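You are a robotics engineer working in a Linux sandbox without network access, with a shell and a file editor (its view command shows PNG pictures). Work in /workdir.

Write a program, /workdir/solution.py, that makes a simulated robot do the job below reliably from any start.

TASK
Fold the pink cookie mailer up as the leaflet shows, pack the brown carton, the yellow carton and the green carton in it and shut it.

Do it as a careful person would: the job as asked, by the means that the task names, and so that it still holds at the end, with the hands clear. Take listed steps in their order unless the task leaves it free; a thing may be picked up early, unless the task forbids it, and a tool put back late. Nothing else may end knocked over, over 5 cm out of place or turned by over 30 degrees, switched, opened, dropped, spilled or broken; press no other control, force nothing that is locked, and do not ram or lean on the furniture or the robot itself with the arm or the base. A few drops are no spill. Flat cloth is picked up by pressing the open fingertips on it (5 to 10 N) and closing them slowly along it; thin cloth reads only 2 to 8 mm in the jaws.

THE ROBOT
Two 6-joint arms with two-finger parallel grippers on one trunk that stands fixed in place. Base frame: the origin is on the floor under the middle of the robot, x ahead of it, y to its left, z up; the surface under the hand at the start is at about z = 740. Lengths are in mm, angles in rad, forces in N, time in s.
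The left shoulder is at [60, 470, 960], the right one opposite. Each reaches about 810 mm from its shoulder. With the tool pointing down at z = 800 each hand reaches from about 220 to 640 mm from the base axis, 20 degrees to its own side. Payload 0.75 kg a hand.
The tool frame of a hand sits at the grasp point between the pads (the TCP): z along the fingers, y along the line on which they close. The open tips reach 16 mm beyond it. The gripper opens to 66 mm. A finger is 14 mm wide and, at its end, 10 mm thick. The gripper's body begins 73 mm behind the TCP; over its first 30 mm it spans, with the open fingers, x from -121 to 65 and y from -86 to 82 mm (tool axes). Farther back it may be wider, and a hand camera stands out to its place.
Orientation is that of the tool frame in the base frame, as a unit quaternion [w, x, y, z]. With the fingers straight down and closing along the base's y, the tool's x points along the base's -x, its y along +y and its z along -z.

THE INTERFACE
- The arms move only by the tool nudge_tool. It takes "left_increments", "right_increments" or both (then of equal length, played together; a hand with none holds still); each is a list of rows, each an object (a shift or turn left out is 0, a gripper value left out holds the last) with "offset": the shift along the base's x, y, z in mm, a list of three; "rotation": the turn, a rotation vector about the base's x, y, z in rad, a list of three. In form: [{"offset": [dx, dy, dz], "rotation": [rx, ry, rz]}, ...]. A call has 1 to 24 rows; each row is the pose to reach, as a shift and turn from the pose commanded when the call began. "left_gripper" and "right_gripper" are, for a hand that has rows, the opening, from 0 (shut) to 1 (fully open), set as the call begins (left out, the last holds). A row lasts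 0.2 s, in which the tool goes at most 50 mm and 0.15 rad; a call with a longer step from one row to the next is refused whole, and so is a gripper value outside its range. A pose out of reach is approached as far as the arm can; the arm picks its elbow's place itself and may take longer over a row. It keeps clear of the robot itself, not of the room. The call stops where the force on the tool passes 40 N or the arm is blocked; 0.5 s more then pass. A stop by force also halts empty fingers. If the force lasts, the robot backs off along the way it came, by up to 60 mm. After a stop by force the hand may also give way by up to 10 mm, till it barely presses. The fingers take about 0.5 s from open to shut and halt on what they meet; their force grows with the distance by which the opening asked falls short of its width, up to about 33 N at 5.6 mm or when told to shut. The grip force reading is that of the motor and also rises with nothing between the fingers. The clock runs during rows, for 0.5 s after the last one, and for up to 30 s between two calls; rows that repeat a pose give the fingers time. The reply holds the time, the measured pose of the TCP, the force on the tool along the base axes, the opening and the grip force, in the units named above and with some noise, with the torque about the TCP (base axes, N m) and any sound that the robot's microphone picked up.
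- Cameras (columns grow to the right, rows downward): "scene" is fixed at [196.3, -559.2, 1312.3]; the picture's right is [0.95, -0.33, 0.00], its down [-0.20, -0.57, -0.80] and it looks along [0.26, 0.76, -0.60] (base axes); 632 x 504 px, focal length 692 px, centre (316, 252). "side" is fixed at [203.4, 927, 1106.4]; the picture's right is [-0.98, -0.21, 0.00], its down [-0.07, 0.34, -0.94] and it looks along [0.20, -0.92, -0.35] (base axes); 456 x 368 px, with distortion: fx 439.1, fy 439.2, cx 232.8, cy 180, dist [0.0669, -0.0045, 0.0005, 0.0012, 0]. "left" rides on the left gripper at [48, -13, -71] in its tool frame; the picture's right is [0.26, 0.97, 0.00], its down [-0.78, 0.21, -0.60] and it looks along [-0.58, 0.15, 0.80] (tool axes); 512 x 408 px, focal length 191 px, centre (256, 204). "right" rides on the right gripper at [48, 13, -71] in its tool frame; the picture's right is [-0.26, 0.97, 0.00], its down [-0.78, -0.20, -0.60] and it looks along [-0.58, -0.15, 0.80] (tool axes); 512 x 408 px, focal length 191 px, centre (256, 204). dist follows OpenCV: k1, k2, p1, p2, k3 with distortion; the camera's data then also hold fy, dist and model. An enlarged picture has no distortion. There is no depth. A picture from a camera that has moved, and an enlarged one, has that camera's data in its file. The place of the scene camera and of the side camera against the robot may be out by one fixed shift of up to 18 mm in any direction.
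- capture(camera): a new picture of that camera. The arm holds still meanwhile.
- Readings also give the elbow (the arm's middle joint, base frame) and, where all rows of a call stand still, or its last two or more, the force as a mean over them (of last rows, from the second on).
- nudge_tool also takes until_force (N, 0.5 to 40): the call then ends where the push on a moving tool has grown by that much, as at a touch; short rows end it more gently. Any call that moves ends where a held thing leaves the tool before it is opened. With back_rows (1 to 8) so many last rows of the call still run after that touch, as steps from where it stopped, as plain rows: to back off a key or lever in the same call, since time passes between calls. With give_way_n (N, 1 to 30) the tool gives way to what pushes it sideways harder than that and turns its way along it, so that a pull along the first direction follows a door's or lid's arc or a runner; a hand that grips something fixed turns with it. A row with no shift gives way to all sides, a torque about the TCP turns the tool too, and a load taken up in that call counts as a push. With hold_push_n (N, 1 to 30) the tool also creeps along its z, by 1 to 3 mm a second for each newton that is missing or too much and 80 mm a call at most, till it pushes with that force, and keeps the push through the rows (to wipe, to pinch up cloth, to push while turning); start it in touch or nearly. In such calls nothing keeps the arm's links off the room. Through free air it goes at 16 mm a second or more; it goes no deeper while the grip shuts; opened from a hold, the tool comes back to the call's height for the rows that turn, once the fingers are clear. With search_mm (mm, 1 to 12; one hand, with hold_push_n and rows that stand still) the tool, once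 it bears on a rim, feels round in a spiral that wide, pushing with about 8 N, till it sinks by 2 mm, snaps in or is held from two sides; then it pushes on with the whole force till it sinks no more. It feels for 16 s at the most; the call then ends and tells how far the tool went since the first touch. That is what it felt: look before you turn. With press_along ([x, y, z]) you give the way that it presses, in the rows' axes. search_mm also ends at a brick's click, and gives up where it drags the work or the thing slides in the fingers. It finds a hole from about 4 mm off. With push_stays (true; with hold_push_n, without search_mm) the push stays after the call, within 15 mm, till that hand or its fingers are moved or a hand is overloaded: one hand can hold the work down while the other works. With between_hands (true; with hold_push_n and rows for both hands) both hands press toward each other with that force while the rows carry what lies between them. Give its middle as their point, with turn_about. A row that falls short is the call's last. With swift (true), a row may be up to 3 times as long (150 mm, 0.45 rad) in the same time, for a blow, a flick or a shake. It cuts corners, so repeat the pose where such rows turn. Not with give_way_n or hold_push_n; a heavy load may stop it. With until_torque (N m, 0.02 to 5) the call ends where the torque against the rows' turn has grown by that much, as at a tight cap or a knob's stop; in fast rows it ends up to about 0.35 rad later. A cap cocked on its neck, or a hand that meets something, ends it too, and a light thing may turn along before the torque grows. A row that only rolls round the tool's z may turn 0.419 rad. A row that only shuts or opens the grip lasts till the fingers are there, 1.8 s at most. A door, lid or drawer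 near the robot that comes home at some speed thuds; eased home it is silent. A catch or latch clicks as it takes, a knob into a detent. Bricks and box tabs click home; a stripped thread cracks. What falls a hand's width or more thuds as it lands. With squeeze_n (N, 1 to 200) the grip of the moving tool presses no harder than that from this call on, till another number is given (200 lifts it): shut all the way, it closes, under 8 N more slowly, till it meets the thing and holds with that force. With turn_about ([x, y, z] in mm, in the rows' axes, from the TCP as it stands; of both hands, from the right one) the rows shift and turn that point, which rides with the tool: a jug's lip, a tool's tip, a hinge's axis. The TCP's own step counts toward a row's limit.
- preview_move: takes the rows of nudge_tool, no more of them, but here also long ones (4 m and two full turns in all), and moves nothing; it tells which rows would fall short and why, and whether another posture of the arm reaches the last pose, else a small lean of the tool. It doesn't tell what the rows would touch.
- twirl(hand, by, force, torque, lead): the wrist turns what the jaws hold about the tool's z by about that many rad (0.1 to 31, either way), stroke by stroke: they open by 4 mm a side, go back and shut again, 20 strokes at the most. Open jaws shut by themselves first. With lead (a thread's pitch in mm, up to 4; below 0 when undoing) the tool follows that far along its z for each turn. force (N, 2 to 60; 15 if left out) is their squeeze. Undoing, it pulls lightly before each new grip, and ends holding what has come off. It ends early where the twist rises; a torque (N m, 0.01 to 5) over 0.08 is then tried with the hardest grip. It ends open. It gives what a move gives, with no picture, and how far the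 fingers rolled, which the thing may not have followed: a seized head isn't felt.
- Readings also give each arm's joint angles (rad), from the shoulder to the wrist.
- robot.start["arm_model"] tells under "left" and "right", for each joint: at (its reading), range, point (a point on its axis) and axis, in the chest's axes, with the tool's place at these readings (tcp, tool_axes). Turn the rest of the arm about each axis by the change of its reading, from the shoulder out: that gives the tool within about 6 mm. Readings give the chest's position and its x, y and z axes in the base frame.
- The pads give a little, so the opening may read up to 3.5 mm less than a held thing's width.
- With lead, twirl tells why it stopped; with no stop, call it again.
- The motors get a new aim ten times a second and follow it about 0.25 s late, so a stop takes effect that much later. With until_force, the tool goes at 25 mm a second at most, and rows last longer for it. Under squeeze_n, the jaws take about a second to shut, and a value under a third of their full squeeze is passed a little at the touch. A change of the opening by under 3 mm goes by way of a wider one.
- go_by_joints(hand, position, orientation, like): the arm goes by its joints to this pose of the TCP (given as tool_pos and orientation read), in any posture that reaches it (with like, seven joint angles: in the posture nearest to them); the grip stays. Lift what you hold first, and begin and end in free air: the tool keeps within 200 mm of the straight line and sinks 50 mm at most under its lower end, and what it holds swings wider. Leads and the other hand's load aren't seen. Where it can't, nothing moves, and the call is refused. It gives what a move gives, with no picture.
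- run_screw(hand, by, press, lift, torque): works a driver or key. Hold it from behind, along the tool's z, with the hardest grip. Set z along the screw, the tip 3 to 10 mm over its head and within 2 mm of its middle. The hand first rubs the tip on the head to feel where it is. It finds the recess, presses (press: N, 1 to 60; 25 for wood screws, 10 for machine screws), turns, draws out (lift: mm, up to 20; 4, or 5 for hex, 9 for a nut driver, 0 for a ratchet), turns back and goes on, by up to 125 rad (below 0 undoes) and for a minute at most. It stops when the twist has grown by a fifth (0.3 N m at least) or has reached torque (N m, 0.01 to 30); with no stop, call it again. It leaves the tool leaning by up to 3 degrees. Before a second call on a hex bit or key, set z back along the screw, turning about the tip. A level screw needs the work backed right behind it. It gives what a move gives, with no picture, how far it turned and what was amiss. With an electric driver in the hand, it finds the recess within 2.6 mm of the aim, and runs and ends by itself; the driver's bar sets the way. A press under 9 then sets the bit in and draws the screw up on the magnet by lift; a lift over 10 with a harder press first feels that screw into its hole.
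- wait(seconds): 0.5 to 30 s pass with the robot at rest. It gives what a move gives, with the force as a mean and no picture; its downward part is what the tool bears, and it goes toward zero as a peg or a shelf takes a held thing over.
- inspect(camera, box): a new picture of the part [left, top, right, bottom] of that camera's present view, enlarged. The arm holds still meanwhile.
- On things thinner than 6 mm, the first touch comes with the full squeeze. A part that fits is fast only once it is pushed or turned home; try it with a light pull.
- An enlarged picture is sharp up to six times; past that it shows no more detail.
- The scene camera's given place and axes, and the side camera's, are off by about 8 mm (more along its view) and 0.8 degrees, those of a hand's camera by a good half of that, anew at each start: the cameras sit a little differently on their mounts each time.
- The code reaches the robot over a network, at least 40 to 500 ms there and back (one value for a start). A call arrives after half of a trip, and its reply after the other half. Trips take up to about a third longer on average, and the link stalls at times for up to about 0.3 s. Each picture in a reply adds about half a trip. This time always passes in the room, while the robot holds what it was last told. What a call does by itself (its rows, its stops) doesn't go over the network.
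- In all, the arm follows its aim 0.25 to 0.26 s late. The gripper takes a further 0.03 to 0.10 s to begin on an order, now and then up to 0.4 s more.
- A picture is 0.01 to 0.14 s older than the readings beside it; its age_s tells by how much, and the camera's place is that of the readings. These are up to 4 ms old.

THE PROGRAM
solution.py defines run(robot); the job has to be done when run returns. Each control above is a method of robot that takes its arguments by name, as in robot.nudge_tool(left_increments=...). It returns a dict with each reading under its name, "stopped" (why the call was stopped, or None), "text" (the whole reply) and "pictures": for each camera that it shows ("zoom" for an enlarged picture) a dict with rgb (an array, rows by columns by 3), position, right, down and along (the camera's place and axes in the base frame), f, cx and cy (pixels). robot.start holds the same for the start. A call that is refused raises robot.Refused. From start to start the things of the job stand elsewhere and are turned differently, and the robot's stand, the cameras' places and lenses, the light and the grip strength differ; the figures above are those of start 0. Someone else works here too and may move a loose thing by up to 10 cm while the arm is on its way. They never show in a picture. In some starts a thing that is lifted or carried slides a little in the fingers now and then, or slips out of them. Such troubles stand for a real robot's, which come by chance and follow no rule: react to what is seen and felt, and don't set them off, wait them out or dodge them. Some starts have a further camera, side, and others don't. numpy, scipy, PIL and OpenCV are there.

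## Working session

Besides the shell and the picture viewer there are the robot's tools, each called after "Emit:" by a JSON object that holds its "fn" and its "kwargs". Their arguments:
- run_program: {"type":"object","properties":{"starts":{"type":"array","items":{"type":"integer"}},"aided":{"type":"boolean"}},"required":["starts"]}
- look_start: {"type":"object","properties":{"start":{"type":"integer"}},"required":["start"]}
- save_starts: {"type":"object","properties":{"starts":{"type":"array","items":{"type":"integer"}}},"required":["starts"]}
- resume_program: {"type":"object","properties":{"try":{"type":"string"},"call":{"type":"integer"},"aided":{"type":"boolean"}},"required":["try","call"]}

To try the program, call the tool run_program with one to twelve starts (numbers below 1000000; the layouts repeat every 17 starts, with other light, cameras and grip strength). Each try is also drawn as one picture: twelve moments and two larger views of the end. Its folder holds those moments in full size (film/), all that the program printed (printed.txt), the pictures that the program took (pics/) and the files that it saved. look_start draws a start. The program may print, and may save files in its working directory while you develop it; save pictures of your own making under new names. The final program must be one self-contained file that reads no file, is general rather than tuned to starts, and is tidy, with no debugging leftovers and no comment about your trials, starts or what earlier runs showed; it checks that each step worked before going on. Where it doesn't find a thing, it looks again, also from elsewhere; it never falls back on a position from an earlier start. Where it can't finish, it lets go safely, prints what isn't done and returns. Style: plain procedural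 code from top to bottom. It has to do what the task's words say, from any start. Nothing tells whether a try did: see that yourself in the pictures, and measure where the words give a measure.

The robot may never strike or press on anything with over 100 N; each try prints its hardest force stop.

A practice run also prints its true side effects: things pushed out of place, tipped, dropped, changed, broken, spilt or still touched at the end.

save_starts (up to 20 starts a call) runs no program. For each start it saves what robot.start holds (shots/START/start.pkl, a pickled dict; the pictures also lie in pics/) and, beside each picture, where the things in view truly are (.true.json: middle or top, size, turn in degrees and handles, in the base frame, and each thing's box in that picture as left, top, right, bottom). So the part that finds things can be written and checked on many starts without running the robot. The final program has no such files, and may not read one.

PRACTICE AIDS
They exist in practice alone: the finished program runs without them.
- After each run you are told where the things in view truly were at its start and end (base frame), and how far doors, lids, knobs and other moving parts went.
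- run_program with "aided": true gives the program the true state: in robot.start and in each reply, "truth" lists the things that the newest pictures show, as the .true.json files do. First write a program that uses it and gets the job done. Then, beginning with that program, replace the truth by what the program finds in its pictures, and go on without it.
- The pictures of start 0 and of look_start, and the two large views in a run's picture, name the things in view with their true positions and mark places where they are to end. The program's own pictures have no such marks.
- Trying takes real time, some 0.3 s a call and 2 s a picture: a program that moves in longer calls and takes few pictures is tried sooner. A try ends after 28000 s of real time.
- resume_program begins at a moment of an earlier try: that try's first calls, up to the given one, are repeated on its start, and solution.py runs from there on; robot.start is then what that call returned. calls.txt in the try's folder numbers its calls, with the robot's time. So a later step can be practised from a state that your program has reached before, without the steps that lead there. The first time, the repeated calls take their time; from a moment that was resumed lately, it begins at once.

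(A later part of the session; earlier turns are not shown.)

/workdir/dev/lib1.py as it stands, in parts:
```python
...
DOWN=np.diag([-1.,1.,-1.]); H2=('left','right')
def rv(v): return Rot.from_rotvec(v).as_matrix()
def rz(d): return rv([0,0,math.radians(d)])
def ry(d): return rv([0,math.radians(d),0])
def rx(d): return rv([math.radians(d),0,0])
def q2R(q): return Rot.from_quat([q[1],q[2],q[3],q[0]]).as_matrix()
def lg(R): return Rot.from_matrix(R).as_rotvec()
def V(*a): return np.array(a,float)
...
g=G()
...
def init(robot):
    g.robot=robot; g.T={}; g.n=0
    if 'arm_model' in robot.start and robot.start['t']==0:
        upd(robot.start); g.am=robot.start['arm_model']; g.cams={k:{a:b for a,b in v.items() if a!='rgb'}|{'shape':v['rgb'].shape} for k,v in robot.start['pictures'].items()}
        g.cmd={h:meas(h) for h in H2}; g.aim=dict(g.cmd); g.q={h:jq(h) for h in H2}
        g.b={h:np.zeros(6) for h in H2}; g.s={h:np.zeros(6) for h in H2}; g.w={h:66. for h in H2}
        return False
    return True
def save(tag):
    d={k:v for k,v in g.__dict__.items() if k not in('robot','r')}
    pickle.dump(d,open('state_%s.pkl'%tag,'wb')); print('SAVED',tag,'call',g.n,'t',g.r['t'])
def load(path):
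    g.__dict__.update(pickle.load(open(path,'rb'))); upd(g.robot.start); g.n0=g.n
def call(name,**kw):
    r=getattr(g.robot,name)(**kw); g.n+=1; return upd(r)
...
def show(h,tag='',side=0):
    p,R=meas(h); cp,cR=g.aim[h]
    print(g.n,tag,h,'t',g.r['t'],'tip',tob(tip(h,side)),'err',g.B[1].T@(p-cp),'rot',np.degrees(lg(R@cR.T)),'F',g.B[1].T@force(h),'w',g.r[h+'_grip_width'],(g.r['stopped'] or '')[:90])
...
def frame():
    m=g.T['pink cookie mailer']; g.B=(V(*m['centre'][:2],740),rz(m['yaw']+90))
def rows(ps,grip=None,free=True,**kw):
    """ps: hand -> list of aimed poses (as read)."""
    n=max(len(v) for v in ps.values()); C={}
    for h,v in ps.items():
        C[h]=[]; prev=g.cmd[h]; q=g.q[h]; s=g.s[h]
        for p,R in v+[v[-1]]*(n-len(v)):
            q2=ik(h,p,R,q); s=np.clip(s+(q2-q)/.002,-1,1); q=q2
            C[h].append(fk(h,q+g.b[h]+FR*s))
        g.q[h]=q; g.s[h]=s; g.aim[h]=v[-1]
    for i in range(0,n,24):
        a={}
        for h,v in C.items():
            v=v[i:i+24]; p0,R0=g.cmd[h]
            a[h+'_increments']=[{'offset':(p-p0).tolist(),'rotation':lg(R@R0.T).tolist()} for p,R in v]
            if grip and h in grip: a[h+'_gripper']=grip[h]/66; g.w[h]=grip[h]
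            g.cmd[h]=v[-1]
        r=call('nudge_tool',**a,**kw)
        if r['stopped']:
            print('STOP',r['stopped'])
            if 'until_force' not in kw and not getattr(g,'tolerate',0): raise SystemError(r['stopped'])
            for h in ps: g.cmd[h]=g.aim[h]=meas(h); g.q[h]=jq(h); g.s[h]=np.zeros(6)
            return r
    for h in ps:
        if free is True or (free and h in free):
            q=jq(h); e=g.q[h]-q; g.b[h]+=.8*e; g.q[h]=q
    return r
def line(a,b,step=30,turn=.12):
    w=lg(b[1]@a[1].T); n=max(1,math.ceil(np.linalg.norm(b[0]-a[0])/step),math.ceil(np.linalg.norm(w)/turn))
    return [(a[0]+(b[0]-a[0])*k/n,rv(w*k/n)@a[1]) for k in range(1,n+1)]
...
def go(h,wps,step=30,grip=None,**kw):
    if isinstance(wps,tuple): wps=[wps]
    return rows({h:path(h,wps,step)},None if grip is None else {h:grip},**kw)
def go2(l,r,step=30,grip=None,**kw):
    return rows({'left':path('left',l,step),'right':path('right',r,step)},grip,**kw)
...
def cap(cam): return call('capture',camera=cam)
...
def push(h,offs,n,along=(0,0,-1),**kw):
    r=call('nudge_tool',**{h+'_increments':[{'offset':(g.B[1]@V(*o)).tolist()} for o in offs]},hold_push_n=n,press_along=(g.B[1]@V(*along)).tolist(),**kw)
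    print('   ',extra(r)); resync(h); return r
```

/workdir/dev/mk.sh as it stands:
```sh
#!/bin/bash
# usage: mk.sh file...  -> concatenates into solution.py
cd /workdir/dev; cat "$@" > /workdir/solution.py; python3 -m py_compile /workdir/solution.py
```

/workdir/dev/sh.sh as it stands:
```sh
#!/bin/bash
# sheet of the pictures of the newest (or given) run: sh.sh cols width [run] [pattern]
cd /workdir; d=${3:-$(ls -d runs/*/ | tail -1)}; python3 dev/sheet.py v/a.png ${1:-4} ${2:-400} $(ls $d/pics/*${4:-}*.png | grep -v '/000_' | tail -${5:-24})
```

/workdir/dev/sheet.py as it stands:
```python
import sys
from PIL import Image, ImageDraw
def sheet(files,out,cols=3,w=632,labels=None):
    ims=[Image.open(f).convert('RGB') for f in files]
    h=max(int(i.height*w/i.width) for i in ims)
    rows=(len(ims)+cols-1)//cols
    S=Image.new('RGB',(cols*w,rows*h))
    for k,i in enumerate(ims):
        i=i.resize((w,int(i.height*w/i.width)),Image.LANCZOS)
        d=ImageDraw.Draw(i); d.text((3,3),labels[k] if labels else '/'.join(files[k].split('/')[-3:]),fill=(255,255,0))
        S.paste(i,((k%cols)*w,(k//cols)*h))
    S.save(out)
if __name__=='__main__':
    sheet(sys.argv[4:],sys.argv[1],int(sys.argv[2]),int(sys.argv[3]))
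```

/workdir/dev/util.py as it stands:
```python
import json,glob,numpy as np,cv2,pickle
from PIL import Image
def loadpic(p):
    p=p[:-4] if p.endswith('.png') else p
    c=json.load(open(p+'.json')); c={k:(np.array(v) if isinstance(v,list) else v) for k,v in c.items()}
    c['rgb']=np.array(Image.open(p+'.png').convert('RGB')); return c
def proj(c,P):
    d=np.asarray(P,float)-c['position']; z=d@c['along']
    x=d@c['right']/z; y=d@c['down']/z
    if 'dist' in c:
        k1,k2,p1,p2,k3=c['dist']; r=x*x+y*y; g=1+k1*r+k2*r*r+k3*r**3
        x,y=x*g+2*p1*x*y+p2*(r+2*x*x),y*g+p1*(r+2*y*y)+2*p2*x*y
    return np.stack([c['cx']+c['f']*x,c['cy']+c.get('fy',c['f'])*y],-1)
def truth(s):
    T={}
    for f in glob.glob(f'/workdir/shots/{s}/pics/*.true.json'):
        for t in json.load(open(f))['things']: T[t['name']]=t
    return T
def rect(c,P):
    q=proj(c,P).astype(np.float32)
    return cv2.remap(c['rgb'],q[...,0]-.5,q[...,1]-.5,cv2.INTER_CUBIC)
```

View /workdir/v/a.png

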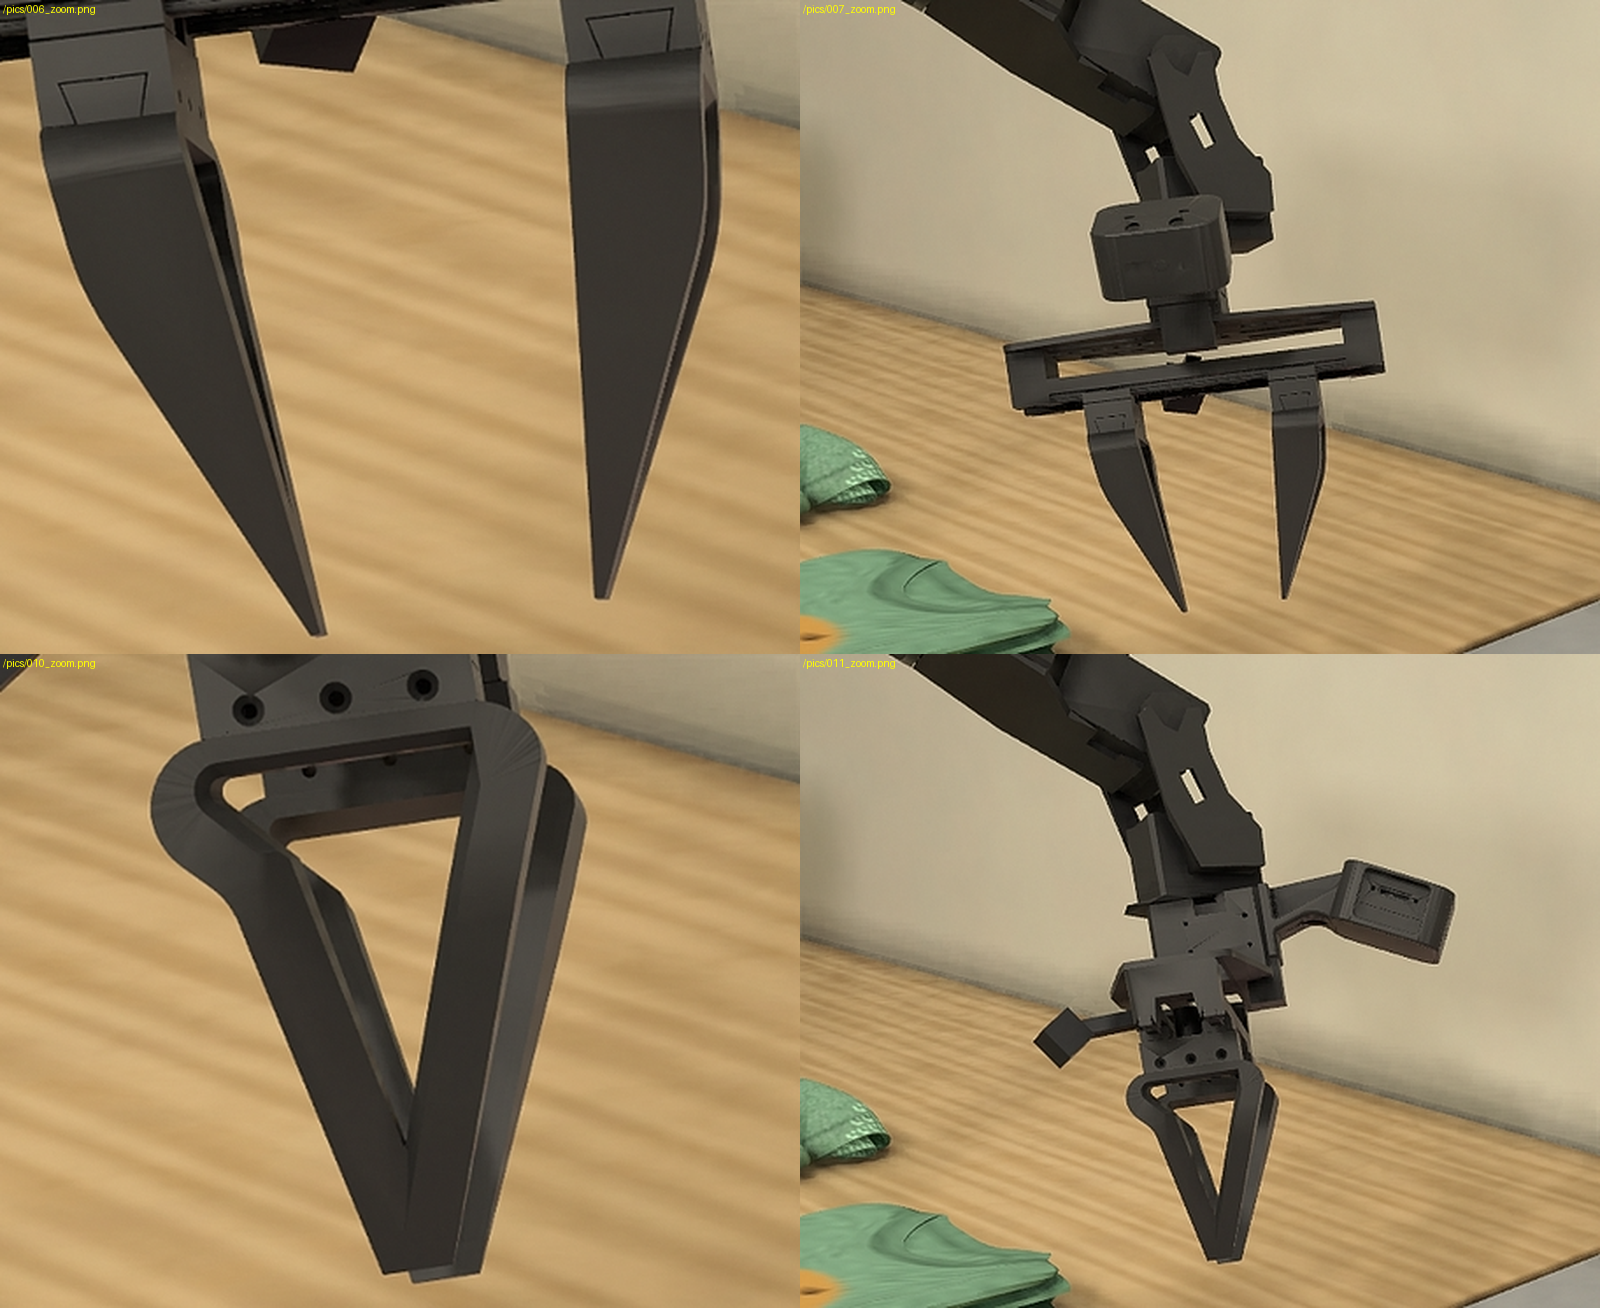

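```bash
cd /workdir/dev; cat > outl.py <<'E'
from util import *
import math
def grid(c0,yaw,u0,u1,v0,v1,s,z=742.6):
    us=np.arange(u1,u0,-s)-s/2; vs=np.arange(v1,v0,-s)-s/2
    U,Vv=np.meshgrid(us,vs,indexing='ij'); a=math.radians(yaw)
    return np.stack([c0[0]+U*math.cos(a)-Vv*math.sin(a),c0[1]+U*math.sin(a)+Vv*math.cos(a),0*U+z],-1)
u0,u1,v0,v1,s=-130,280,-240,240,.3
P=grid((359,110),8.7,u0,u1,v0,v1,s)
out=np.zeros(P.shape,np.uint8)
for n in ('020','021','022','023','025','026','027','028'):
    c=loadpic(f'../runs/009_start12/pics/{n}_zoom'); q=proj(c,P)
    m=(q[...,0]>2)&(q[...,0]<630)&(q[...,1]>2)&(q[...,1]<502)
    out[m]=rect(c,P)[m]
out=out.copy()
for u in range(-120,280,20): cv2.line(out,(0,int((u1-u)/s)),(out.shape[1],int((u1-u)/s)),(0,0,255) if u%100==0 else (90,90,140),1); cv2.putText(out,str(u),(2,int((u1-u)/s)),0,.5,(255,255,0))
for v in range(-220,240,20): cv2.line(out,(int((v1-v)/s),0),(int((v1-v)/s),out.shape[0]),(0,0,255) if v%100==0 else (90,90,140),1); cv2.putText(out,str(v),(int((v1-v)/s),14),0,.5,(255,255,0))
Image.fromarray(out).save('../v/a.png')
E
python3 outl.py
```

```text
(no output)
```

View /workdir/v/a.png

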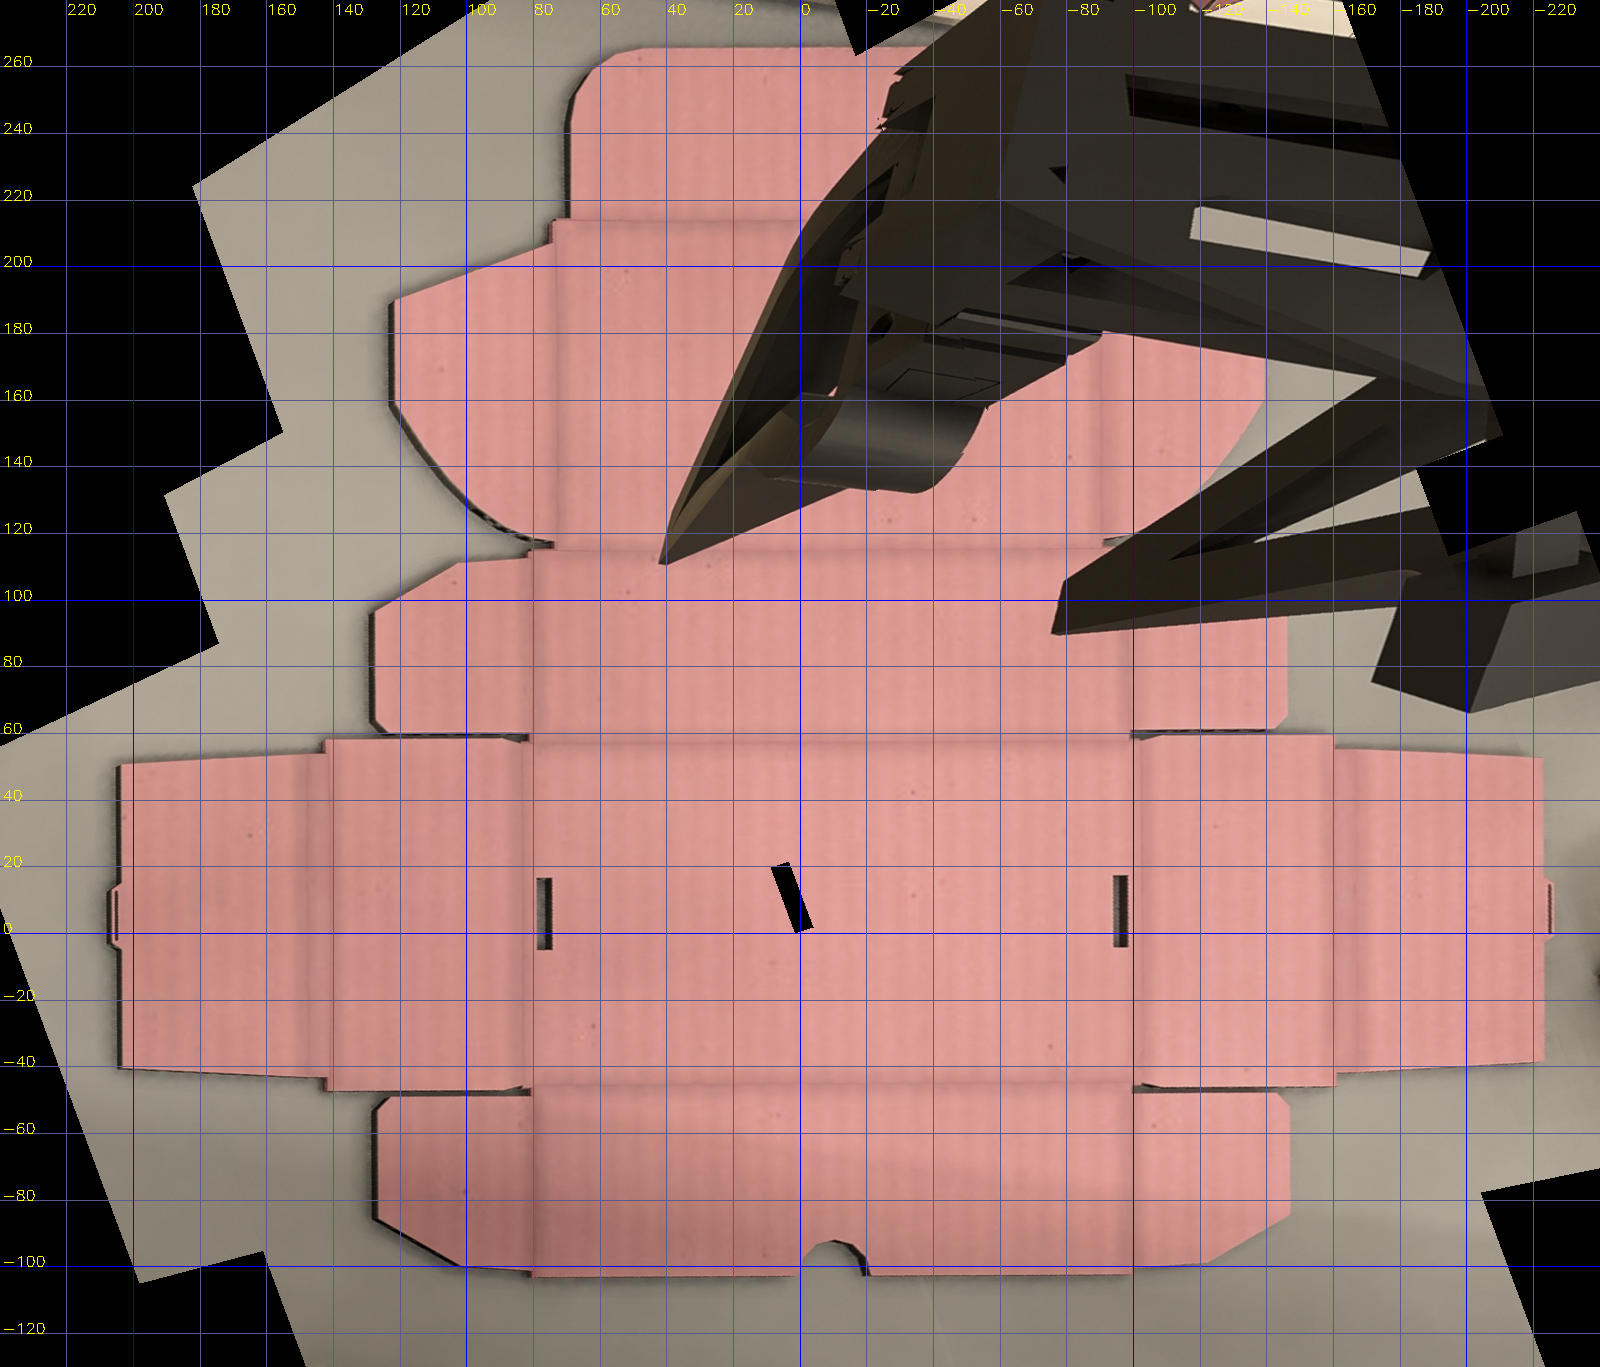

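```bash
cd /workdir/dev; cat > model.py <<'E'
import cv2
T_CARD=2.7
def mirror(pts): return pts+[(u,-v) for u,v in pts[::-1]]
def build_panels():
    """name -> (parent, point on the crease, crease axis, outline) in the flat blank's frame"""
    ear=[(54.3,90),(54.3,133.3),(58.2,137.2),(90.9,137.2),(105.3,111.7),(106.8,90)]
    P={'base':(None,None,None,mirror([(-51.4,93.2),(51.4,93.2)])),
       'front':('base',(-51.4,0),(0,1),mirror([(-51.4,90),(-108.8,90),(-108.8,10.5),(-101,7.5),(-98,0)])),
       'back':('base',(51.4,0),(0,-1),mirror([(51.4,90),(109.4,90)])),
       'lid':('back',(109.4,0),(0,-1),mirror([(109.4,82.6),(201.3,82.6),(201.4,84),(208.8,84)])),
       'tuck':('lid',(208.8,0),(0,-1),mirror([(208.8,78.4),(237,78.4),(244.8,77.2),(253.8,71.2),(257.7,65.2),(259.6,56.8)]))}
    for n,s in (('L',1),('R',-1)):
        f=lambda pts,k=1:[(k*u,s*v) for u,v in pts]
        P['fear'+n]=('front',(0,s*90),(s,0),f(ear,-1))
        P['bear'+n]=('back',(0,s*90),(s,0),f(ear))
        P['wing'+n]=('lid',(0,s*82.2),(s,0),f([(111.6,82.6),(113.7,93.7),(119.7,104.2),(130.2,114.7),(141.6,123.7),(153.3,131.2),(183.9,131.2),(201.3,84),(201.3,82.6)]))
        P['outer'+n]=('base',(0,s*93.2),(s,0),f([(-51.4,93.2),(-52.5,99.7),(-52.5,151.6),(52.5,151.6),(52.5,99.7),(51.4,93.2)]))
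        P['top'+n]=('outer'+n,(0,s*151.4),(s,0),f([(-48.3,151.6),(-48,158.3),(48,158.3),(48.3,151.6)]))
        P['inner'+n]=('top'+n,(0,s*158.3),(s,0),f([(-48,158.3),(-45,213.3),(-9,213.3),(-7.5,216.3),(7.5,216.3),(9,213.3),(45,213.3),(48,158.3)]))
    return P
PANELS=build_panels()
def panel_frames(ang):
    F={'base':(np.eye(3),np.zeros(3))}
    for n,(par,pt,ax,_) in PANELS.items():
        if par:
            R0,t0=F[par]; o=V(*pt,T_CARD/2); Q=rv(V(*ax,0)*math.radians(ang.get(n,0)))
            F[n]=(R0@Q,t0+R0@(o-Q@o))
    return F
def rim_points(step=5):
    """points on the cut edges of the flat blank: (panel, point, outward normal)"""
    out=[]; polys={n:np.array(p[3],np.float32) for n,p in PANELS.items()}
    for n,poly in polys.items():
        for a,b in zip(poly,np.roll(poly,-1,0)):
            L=np.linalg.norm(b-a)
            if L<5: continue
            nr=V(b[1]-a[1],a[0]-b[0])/L
            if cv2.pointPolygonTest(poly,tuple(map(float,(a+b)/2+nr*.3)),False)>0: nr=-nr
            k=max(1,int(L/step))
            for i in range(k):
                p=a+(b-a)*(i+.5)/k
                if all(cv2.pointPolygonTest(o,tuple(map(float,p+nr*1.)),False)<0 for o in polys.values()):
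                    slit=any(cv2.pointPolygonTest(o,tuple(map(float,p+nr*5.)),False)>0 for o in polys.values())
                    out.append((n,V(*p,T_CARD),V(*nr,0),slit))
    return out
RIM=rim_points()
def magenta(rgb):
    f=rgb.astype(np.float32); return f[...,0]+f[...,2]-2*f[...,1]
def sample(im,q): return cv2.remap(im,(q[...,0]-.5).astype(np.float32),(q[...,1]-.5).astype(np.float32),cv2.INTER_LINEAR,borderMode=cv2.BORDER_REPLICATE)
E
cat > fit0.py <<'E'
exec(open('lib1.py').read()); exec(open('model.py').read())
from util import loadpic
from PIL import Image
from scipy.optimize import least_squares
PT=np.array([r[1] for r in RIM if not r[3]]); NR=np.array([r[2] for r in RIM if not r[3]])
def fitflat(c,R,t,spans=(14,10,6,4,3,2)):
    M=magenta(c['rgb']); Y=c['rgb'].astype(np.float32).mean(2); Hh,W=M.shape
    for sp in spans:
        X=PT@R.T+t; q=proj(c,X); n=proj(c,X+NR@R.T*.5)-q
        tg=proj(c,X+np.cross(NR,[0,0,1])@R.T*.5)-q; n2=np.stack([tg[:,1],-tg[:,0]],1); n=n2*np.sign((n2*n).sum(1))[:,None]; n/=np.linalg.norm(n,axis=1)[:,None]
        ok=((X-c['position'])@c['along']>20)&(q[:,0]>3)&(q[:,0]<W-3)&(q[:,1]>3)&(q[:,1]<Hh-3)
        s=np.arange(-sp-3,sp+3.01,.25); Q=q[:,None]+n[:,None]*s[None,:,None]
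        m=sample(M,Q); y=sample(Y,Q)
        d=m[:,:-12]-m[:,12:]; k=d.argmax(1); i=np.arange(len(k))
        ok&=(d[i,k]>20)&(m[i,k]>30)&(sample(Y,q+n*(s[k+6]+7)[:,None])[:,0]>70 if False else True)
        far=y[i,np.minimum(k+24,len(s)-1)]
        w=np.clip(d-d[i,k][:,None]*.7,0,None)*(abs(np.arange(d.shape[1])[None]-k[:,None])<8); off=(w*s[6:-6]).sum(1)/(w.sum(1)+1e-9)
        tgt=q+n*off[:,None]; cen=X[ok].mean(0)
        def res(x): return ((proj(c,(X[ok]-cen)@rv(x[3:]/200).T+cen+x[:3])-tgt[ok])*n[ok]).sum(1)
        r=least_squares(lambda x:np.r_[res(x),x*.02],np.zeros(6),loss='cauchy',f_scale=max(.4,sp/5))
        Q_=rv(r.x[3:]/200); R=Q_@R; t=Q_@(t-cen)+cen+r.x[:3]
    e=res(r.x); return R,t,ok.sum(),np.median(abs(e))
def draw(c,R,t,ang={},k=2):
    im=cv2.resize(c['rgb'],None,fx=k,fy=k,interpolation=cv2.INTER_CUBIC); F=panel_frames(ang)
    for n,p in PANELS.items():
        X=(np.array([(*a,T_CARD) for a in p[3]])@F[n][0].T+F[n][1])@R.T+t
        if ((X-c['position'])@c['along']).min()>10: cv2.polylines(im,[np.round((proj(c,X)*k-.5)*8).astype(np.int32)],True,(0,0,255),1,cv2.LINE_AA,3)
    return im
if __name__=='__main__':
    ims=[]
    for n,tipread in (('006',(-27.8,236.3,10.3)),('009',(-30.9,229.7,10.4)),('011',(-27.5,220.7,11.4)),('014',(-27.1,216.6,10.1)),('016',(-29.4,205.9,11.2)),('019',(-27.2,201.5,10))):
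        c=loadpic(f'../runs/008_start12/pics/{n}_left')
        R,t,k,e=fitflat(c,rz(8),V(362,117,740)); 
        X=V(359,110,740)+rz(9)@V(*tipread)
        print(n,k,e,'blank seen at',t,np.degrees(lg(R@rz(-8))),'tip in blank frame',R.T@(X-t),'px',proj(c,X))
        ims.append(draw(c,R,t)[:460,150:850])
    Image.fromarray(np.hstack([ims[0],ims[5]])).save('../v/a.png')
E
python3 fit0.py
```

```text
006 180 0.12974812645457906 blank seen at [352.7 108.4 745.3] [-2.3  6.   0.1] tip in blank frame [-25.8 236.4   8.1] px [314.5 194. ]
009 182 0.13776638142381686 blank seen at [352.4 108.8 744. ] [-2.2  6.   0.1] tip in blank frame [-28.7 229.3   8.6] px [315.2 194.5]
011 183 0.1338021364336102 blank seen at [352.8 108.9 744.5] [-2.3  5.9  0.1] tip in blank frame [-25.7 220.3   9.6] px [314.6 193.7]
014 181 0.1181206404499962 blank seen at [353.4 108.6 744.2] [-2.3  5.9  0.1] tip in blank frame [-25.5 216.5   8.7] px [314.6 194.1]
016 180 0.1557629238408375 blank seen at [352.8 108.8 743.6] [-2.2  5.9  0. ] tip in blank frame [-27.5 205.5   9.6] px [315.4 194.4]
019 177 0.132540110522674 blank seen at [353.3 109.1 743.7] [-2.3  5.8  0.1] tip in blank frame [-25.6 201.    8.5] px [314.6 194.2]
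```

View /workdir/v/a.png

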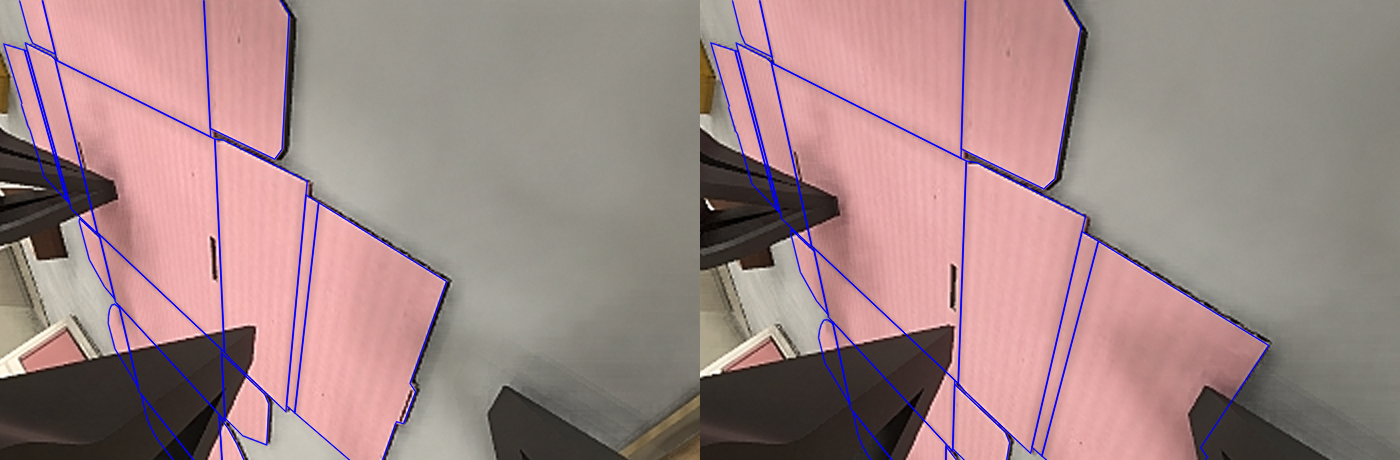

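```bash
cd /workdir; cat > dev/e.py <<'E'
def shot(h,tag,log,box=None):
    r=cap(h) if box is None else call('inspect',camera=h,box=box)
    c=list(r['pictures'].values())[0]
    log.append(dict(tag=tag,h=h,pic=c,r={k:v for k,v in g.r.items() if k not in('pictures','truth')},B=g.B))
def main(robot):
    init(robot); frame(); log=[]
    go2([P('left',(40,100,120),DOWN)],[P('right',(40,-100,120),DOWN)])
    for w in (66,33,0,66):
        go2([g.aim['left']],[g.aim['right']],grip={'left':w,'right':w}); call('wait',seconds=.6)
        for h in H2: shot(h,('fing',w),log,[170,120,345,260])
    go('right',P('right',(0,-300,200),DOWN))
    for R,w,nm in [(rx(-a)@DOWN,66,'x%d'%a) for a in (8,20,32,45)]+[(rx(a)@DOWN,0,'cx%d'%a) for a in (0,-20,-35)]+[(ry(a)@DOWN,0,'cy%d'%a) for a in (-25,25)]:
        go('left',P('left',(40,165 if 0 else 245,60),R,1,w),grip=w)
        go('left',P('left',(40,245,17),R,1,w))
        push('left',[(0,0,0)]*18,4); show('left',nm,1); shot('left',('touch',nm),log)
        go('left',P('left',(40,245,50),R,1,w))
    pickle.dump((g.am,log),open('log.pkl','wb'))
E
dev/mk.sh lib1.py e.py
```

```text
(no output)
```

Emit:
{"fn": "run_program", "kwargs": {"starts": [12], "aided": true}}

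```text
start 12: the program crashed; ended at 15 s after 14 calls; force stops 0; side effects: none; picture: runs/010_start12/film.png
truly, at the start (base frame, mm): pink cookie mailer middle [359.0, 110.0, 741.0], turned -81.0 degrees; brown carton middle [499.0, -126.0, 754.0], turned -180.0 degrees; pink cookie mailer inside top [363.0, 111.0, 743.0], turned -81.0 degrees; yellow carton middle [381.0, -163.0, 754.0], turned 39.0 degrees; green carton middle [273.0, -218.0, 754.0], turned 24.0 degrees; orange star disc middle [368.0, -436.0, 760.0], turned -90.0 degrees; blue clover disc middle [448.0, -436.0, 760.0], turned -90.0 degrees; pink cookie mailer right inner wall middle [386.0, -74.0, 741.0], turned to -0.0 degrees (shut 90.0, open 0.0); wooden disc rest middle [368.0, -436.0, 749.0], turned -90.0 degrees; yellow flower disc middle [288.0, -436.0, 760.0], turned -90.0 degrees; pink cookie mailer right wall top middle [382.0, -43.0, 741.0], turned to -0.0 degrees (shut 90.0, open 0.0); pink cookie mailer front wall middle [279.0, 99.0, 741.0], turned to 0.0 degrees (shut 90.0, open 0.0); red press knob middle [543.0, -436.0, 754.0], turned -90.0 degrees; pink cookie mailer left front ear middle [264.0, 210.0, 741.0], turned to -0.0 degrees (shut 90.0, open 0.0); pink cookie mailer right outer wall middle [377.0, -11.0, 741.0], turned to -0.0 degrees (shut 90.0, open 0.0); pink cookie mailer right front ear middle [297.0, -12.0, 741.0], turned to -0.0 degrees (shut 90.0, open 0.0)
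truly, at the end (base frame, mm): pink cookie mailer middle [359.0, 110.0, 741.0], turned -81.0 degrees; brown carton middle [499.0, -126.0, 754.0], turned -180.0 degrees; pink cookie mailer inside top [363.0, 111.0, 743.0], turned -81.0 degrees; yellow carton middle [381.0, -163.0, 754.0], turned 39.0 degrees; green carton middle [273.0, -218.0, 754.0], turned 24.0 degrees; pink cookie mailer left outer wall middle [340.0, 232.0, 741.0], turned to -0.0 degrees (shut 90.0, open 0.0); pink cookie mailer left back ear middle [420.0, 233.0, 741.0], turned to 0.0 degrees (shut 90.0, open 0.0); pink cookie mailer left wall top middle [336.0, 264.0, 741.0], turned to -0.0 degrees (shut 90.0, open 0.0); pink cookie mailer right outer wall middle [377.0, -11.0, 741.0], turned to -0.0 degrees (shut 90.0, open 0.0); pink cookie mailer right back ear middle [454.0, 11.0, 741.0], turned to 0.0 degrees (shut 90.0, open 0.0); pink cookie mailer left inner wall middle [331.0, 295.0, 741.0], turned to -0.0 degrees (shut 90.0, open 0.0); pink cookie mailer right wall top middle [382.0, -43.0, 741.0], turned to -0.0 degrees (shut 90.0, open 0.0); pink cookie mailer back wall middle [438.0, 122.0, 741.0], turned to -0.0 degrees (shut 90.0, open 0.0); pink cookie mailer left front ear middle [264.0, 210.0, 741.0], turned to -0.0 degrees (shut 90.0, open 0.0); pink cookie mailer right inner wall middle [386.0, -74.0, 741.0], turned to -0.0 degrees (shut 90.0, open 0.0); pink cookie mailer left lid wing middle [501.0, 236.0, 741.0], turned to 0.0 degrees (shut 90.0, open 0.0)
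truly, parts that move: pink cookie mailer right inner wall turns from 90 (shut) to 0 (open) degrees: -0 at the start, -0 to -0 on the way, -0 at the end; pink cookie mailer right wall top turns from 90 (shut) to 0 (open) degrees: -0 at the start, -0 to -0 on the way, -0 at the end; pink cookie mailer front wall turns from 90 (shut) to 0 (open) degrees: 0 at the start, 0 to 0 on the way, 0 at the end; pink cookie mailer left front ear turns from 90 (shut) to 0 (open) degrees: -0 at the start, -0 to -0 on the way, -0 at the end; pink cookie mailer right outer wall turns from 90 (shut) to 0 (open) degrees: -0 at the start, -0 to -0 on the way, -0 at the end; pink cookie mailer right front ear turns from 90 (shut) to 0 (open) degrees: -0 at the start, -0 to -0 on the way, -0 at the end; pink cookie mailer right back ear turns from 90 (shut) to 0 (open) degrees: 0 at the start, 0 to 0 on the way, 0 at the end; pink cookie mailer left outer wall turns from 90 (shut) to 0 (open) degrees: -0 at the start, -0 to -0 on the way, -0 at the end
Traceback (most recent call last):
  File "solution.py", line 134, in run
    try: main(robot)
         ~~~~^^^^^^^
  File "solution.py", line 151, in main
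    go2([g.aim['left']],[g.aim['right']],grip={'left':w,'right':w}); call('wait',seconds=.6)
    ~~~^^^^^^^^^^^^^^^^^^^^^^^^^^^^^^^^^^^^^^^^^^^^^^^^^^^^^^^^^^^^
  File "solution.py", line 109, in go2
    return rows({'left':path('left',l,step),'right':path('right',r,step)},grip,**kw)
  File "solution.py", line 84, in rows
    r=call('nudge_tool',**a,**kw)
  File "solution.py", line 51, in call
    r=getattr(g.robot,name)(**kw); g.n+=1; return upd(r)
Refused: row 1 steps farther than a row can; nothing moved
```

```bash
cd /workdir; dev/sh.sh 3 512 "" zoom 8
```

```text
(no output)
```

View /workdir/v/a.png

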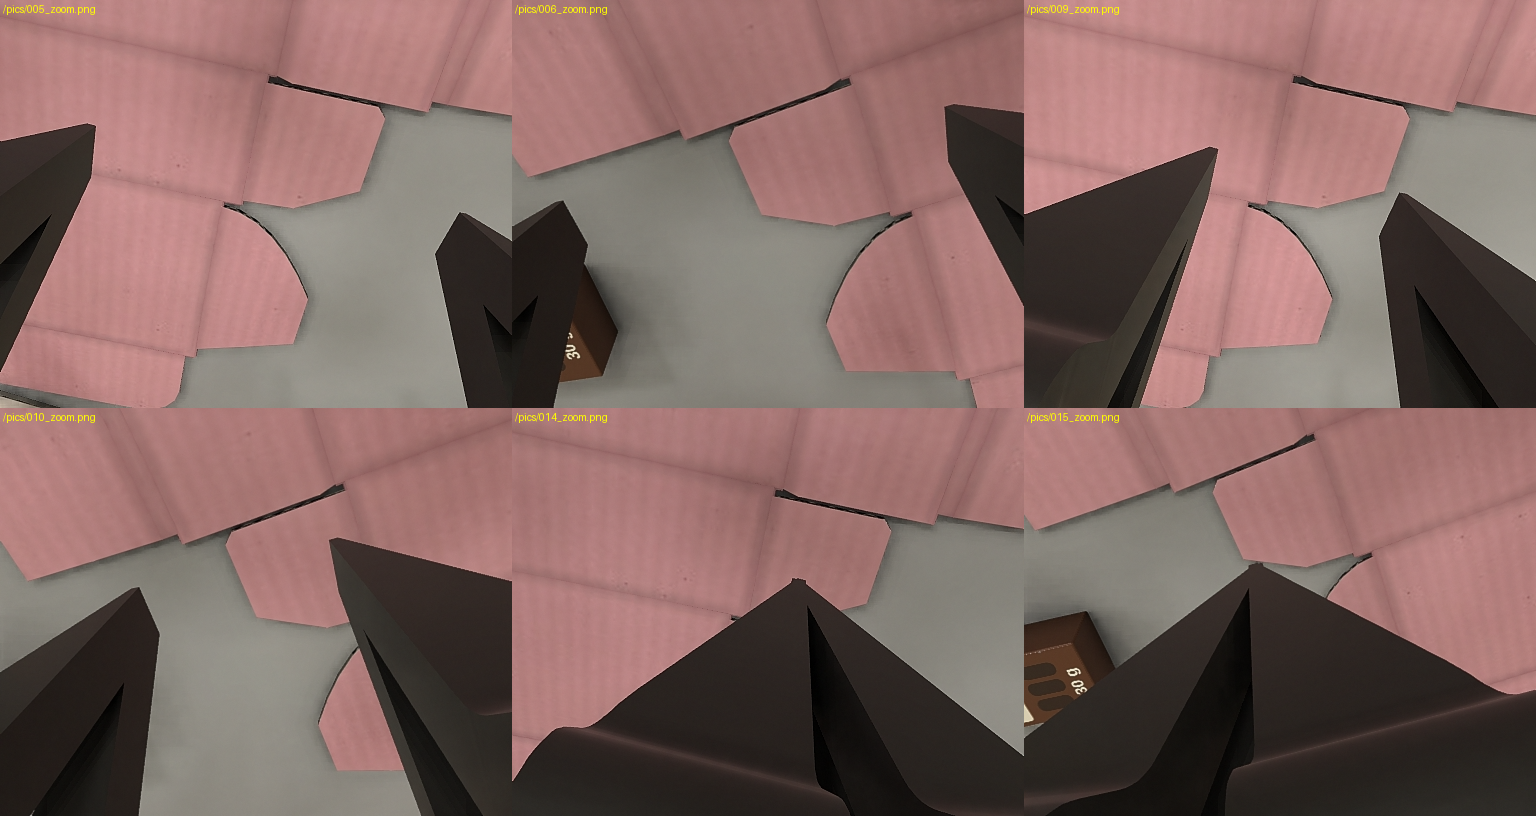

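```bash
cd /workdir; sed -i 's/g.b\[h\]+=.8\*e;/g.b[h]=np.clip(g.b[h]+.8*np.clip(e,-.02,.02),-.035,.035);/' dev/lib1.py
cat >> dev/lib1.py <<'E'
def preview(ps):
    a={}
    for h,v in ps.items():
        p0,R0=g.cmd[h]; a[h+'_increments']=[{'offset':(p-p0).tolist(),'rotation':lg(R@R0.T).tolist()} for p,R in v]
    r=g.robot.preview_move(**a); g.n+=1; return r
E
cat > dev/e.py <<'E'
def shot(h,tag,log,box=None):
    r=cap(h) if box is None else call('inspect',camera=h,box=box)
    c=list(r['pictures'].values())[0]
    log.append(dict(tag=tag,h=h,pic=c,r={k:v for k,v in g.r.items() if k not in('pictures','truth')},B=g.B))
def main(robot):
    init(robot); frame(); log=[]
    go2([P('left',(40,150,120),DOWN)],[P('right',(40,-150,120),DOWN)])
    vs=range(140,70,-10)
    print(preview({'left':[P('left',(40,v,120),DOWN) for v in vs],'right':[P('right',(40,-v,120),DOWN) for v in vs]})['text'])
    for w in (66,33,12):
        go2([g.aim['left']],[g.aim['right']],grip={'left':w,'right':w}); call('wait',seconds=.6)
        for h in H2: shot(h,('fing',w),log,[170,120,345,260])
    go('right',P('right',(0,-300,200),DOWN))
    for R,w,nm in [(rx(-a)@DOWN,66,'x%d'%a) for a in (8,20,32,45)]+[(rx(a)@DOWN,0,'cx%d'%a) for a in (0,-20,-35)]+[(ry(a)@DOWN,0,'cy%d'%a) for a in (-25,25)]:
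        go('left',P('left',(40,245,60),R,1,w),grip=w)
        go('left',P('left',(40,245,17),R,1,w))
        push('left',[(0,0,0)]*18,4); shot('left',('touch',nm),log)
        go('left',P('left',(40,245,50),R,1,w))
    pickle.dump((g.am,log),open('log.pkl','wb'))
E
dev/mk.sh lib1.py e.py
```

```text
(no output)
```

Emit:
{"fn": "run_program", "kwargs": {"starts": [12], "aided": true}}

```text
start 12: the program ran to its end; ended at 99 s after 60 calls; force stops 0; side effects: none; picture: runs/011_start12/film.png
truly, at the start (base frame, mm): pink cookie mailer middle [359.0, 110.0, 741.0], turned -81.0 degrees; brown carton middle [499.0, -126.0, 754.0], turned -180.0 degrees; pink cookie mailer inside top [363.0, 111.0, 743.0], turned -81.0 degrees; yellow carton middle [381.0, -163.0, 754.0], turned 39.0 degrees; green carton middle [273.0, -218.0, 754.0], turned 24.0 degrees; orange star disc middle [368.0, -436.0, 760.0], turned -90.0 degrees; blue clover disc middle [448.0, -436.0, 760.0], turned -90.0 degrees; pink cookie mailer right inner wall middle [386.0, -74.0, 741.0], turned to -0.0 degrees (shut 90.0, open 0.0); wooden disc rest middle [368.0, -436.0, 749.0], turned -90.0 degrees; yellow flower disc middle [288.0, -436.0, 760.0], turned -90.0 degrees; pink cookie mailer right wall top middle [382.0, -43.0, 741.0], turned to -0.0 degrees (shut 90.0, open 0.0); pink cookie mailer front wall middle [279.0, 99.0, 741.0], turned to 0.0 degrees (shut 90.0, open 0.0); red press knob middle [543.0, -436.0, 754.0], turned -90.0 degrees; pink cookie mailer left front ear middle [264.0, 210.0, 741.0], turned to -0.0 degrees (shut 90.0, open 0.0); pink cookie mailer right outer wall middle [377.0, -11.0, 741.0], turned to -0.0 degrees (shut 90.0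, open 0.0); pink cookie mailer right front ear middle [297.0, -12.0, 741.0], turned to -0.0 degrees (shut 90.0, open 0.0)
truly, at the end (base frame, mm): pink cookie mailer middle [359.0, 110.0, 741.0], turned -81.0 degrees; brown carton middle [499.0, -126.0, 754.0], turned -180.0 degrees; pink cookie mailer inside top [363.0, 111.0, 743.0], turned -81.0 degrees; yellow carton middle [381.0, -163.0, 754.0], turned 39.0 degrees; green carton middle [273.0, -218.0, 754.0], turned 24.0 degrees; pink cookie mailer left inner wall middle [331.0, 295.0, 741.0], turned to -0.0 degrees (shut 90.0, open 0.0); pink cookie mailer left wall top middle [336.0, 264.0, 741.0], turned to -0.0 degrees (shut 90.0, open 0.0); pink cookie mailer left outer wall middle [340.0, 232.0, 741.0], turned to -0.0 degrees (shut 90.0, open 0.0); pink cookie mailer left back ear middle [420.0, 233.0, 741.0], turned to 0.0 degrees (shut 90.0, open 0.0); pink cookie mailer left lid wing middle [501.0, 236.0, 741.0], turned to 0.0 degrees (shut 90.0, open 0.0); pink cookie mailer left front ear middle [264.0, 210.0, 741.0], turned to -0.0 degrees (shut 90.0, open 0.0); pink cookie mailer back wall middle [438.0, 122.0, 741.0], turned to -0.0 degrees (shut 90.0, open 0.0); pink cookie mailer right inner wall middle [386.0, -74.0, 741.0], turned to -0.0 degrees (shut 90.0, open 0.0); folded green t-shirt middle [363.0, 602.0, 750.0], turned -91.0 degrees; folded green t-shirt middle [371.0, 610.0, 771.0], turned -89.0 degrees; pink cookie mailer right wall top middle [382.0, -43.0, 741.0], turned to -0.0 degrees (shut 90.0, open 0.0)
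truly, parts that move: pink cookie mailer right inner wall turns from 90 (shut) to 0 (open) degrees: -0 at the start, -0 to -0 on the way, -0 at the end; pink cookie mailer right wall top turns from 90 (shut) to 0 (open) degrees: -0 at the start, -0 to -0 on the way, -0 at the end; pink cookie mailer front wall turns from 90 (shut) to 0 (open) degrees: 0 at the start, 0 to 0 on the way, 0 at the end; pink cookie mailer left front ear turns from 90 (shut) to 0 (open) degrees: -0 at the start, -0 to -0 on the way, -0 at the end; pink cookie mailer right outer wall turns from 90 (shut) to 0 (open) degrees: -0 at the start, -0 to -0 on the way, -0 at the end; pink cookie mailer right front ear turns from 90 (shut) to 0 (open) degrees: -0 at the start, -0 to -0 on the way, -0 at the end; pink cookie mailer left wall top turns from 90 (shut) to 0 (open) degrees: -0 at the start, -0 to -0 on the way, -0 at the end; pink cookie mailer right back ear turns from 90 (shut) to 0 (open) degrees: 0 at the start, 0 to 0 on the way, 0 at the end
right hand would fall short: row 5, 6, 7 (row 5: joint 2 at its end (1 is at the shoulder); short by 9.0 mm and 0.0 rad; no clear posture reaches the last pose from here; it does with the tool turned by [0.524, 0.087, 0.0] rad about the base axes)
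```

```bash
cd /workdir/dev; cat > an2.py <<'E'
from fit0 import *
am,log=pickle.load(open('../runs/011_start12/log.pkl','rb')); g.am=am
ims=[]
for e in log:
    if e['tag'][0]=='fing':
        c=e['pic']; h=e['h']; p=V(*e['r'][h+'_tool_pos']); R=q2R(e['r'][h+'_orientation']); w=e['r'][h+'_grip_width']
        print(h,w,R.T@(c['position']-p),c['f'],c['cx'],c['cy'])
        im=c['rgb'].copy()
        for s in (1,-1):
            for x in (5,-5):
                q=proj(c,p+R@V(x,s*w/2,15)); cv2.circle(im,tuple(np.round(q).astype(int)),2,(0,255,0),-1)
        for a in range(0,512,32): cv2.line(im,(a,0),(a,408),(0,0,255),1); cv2.line(im,(0,a),(512,a),(0,0,255),1)
        ims.append(im[60:320])
Image.fromarray(cv2.resize(np.vstack([np.hstack(ims[i:i+2]) for i in (0,2,4)]),None,fx=1.5,fy=1.5)).save('../v/a.png')
E
python3 an2.py
```

```text
left 65.7 [ 47.5 -12.2 -71.1] 555.5 251.6 244.8
right 66.0 [ 47.9  12.3 -71.9] 555.5 251.6 244.8
left 32.8 [ 47.3 -12.4 -71.1] 555.5 251.6 244.8
right 32.8 [ 47.7  12.2 -71.9] 555.5 251.6 244.8
left 12.3 [ 47.1 -12.3 -71. ] 555.5 251.6 244.8
right 12.0 [ 48.   12.6 -72.1] 555.5 251.6 244.8
```

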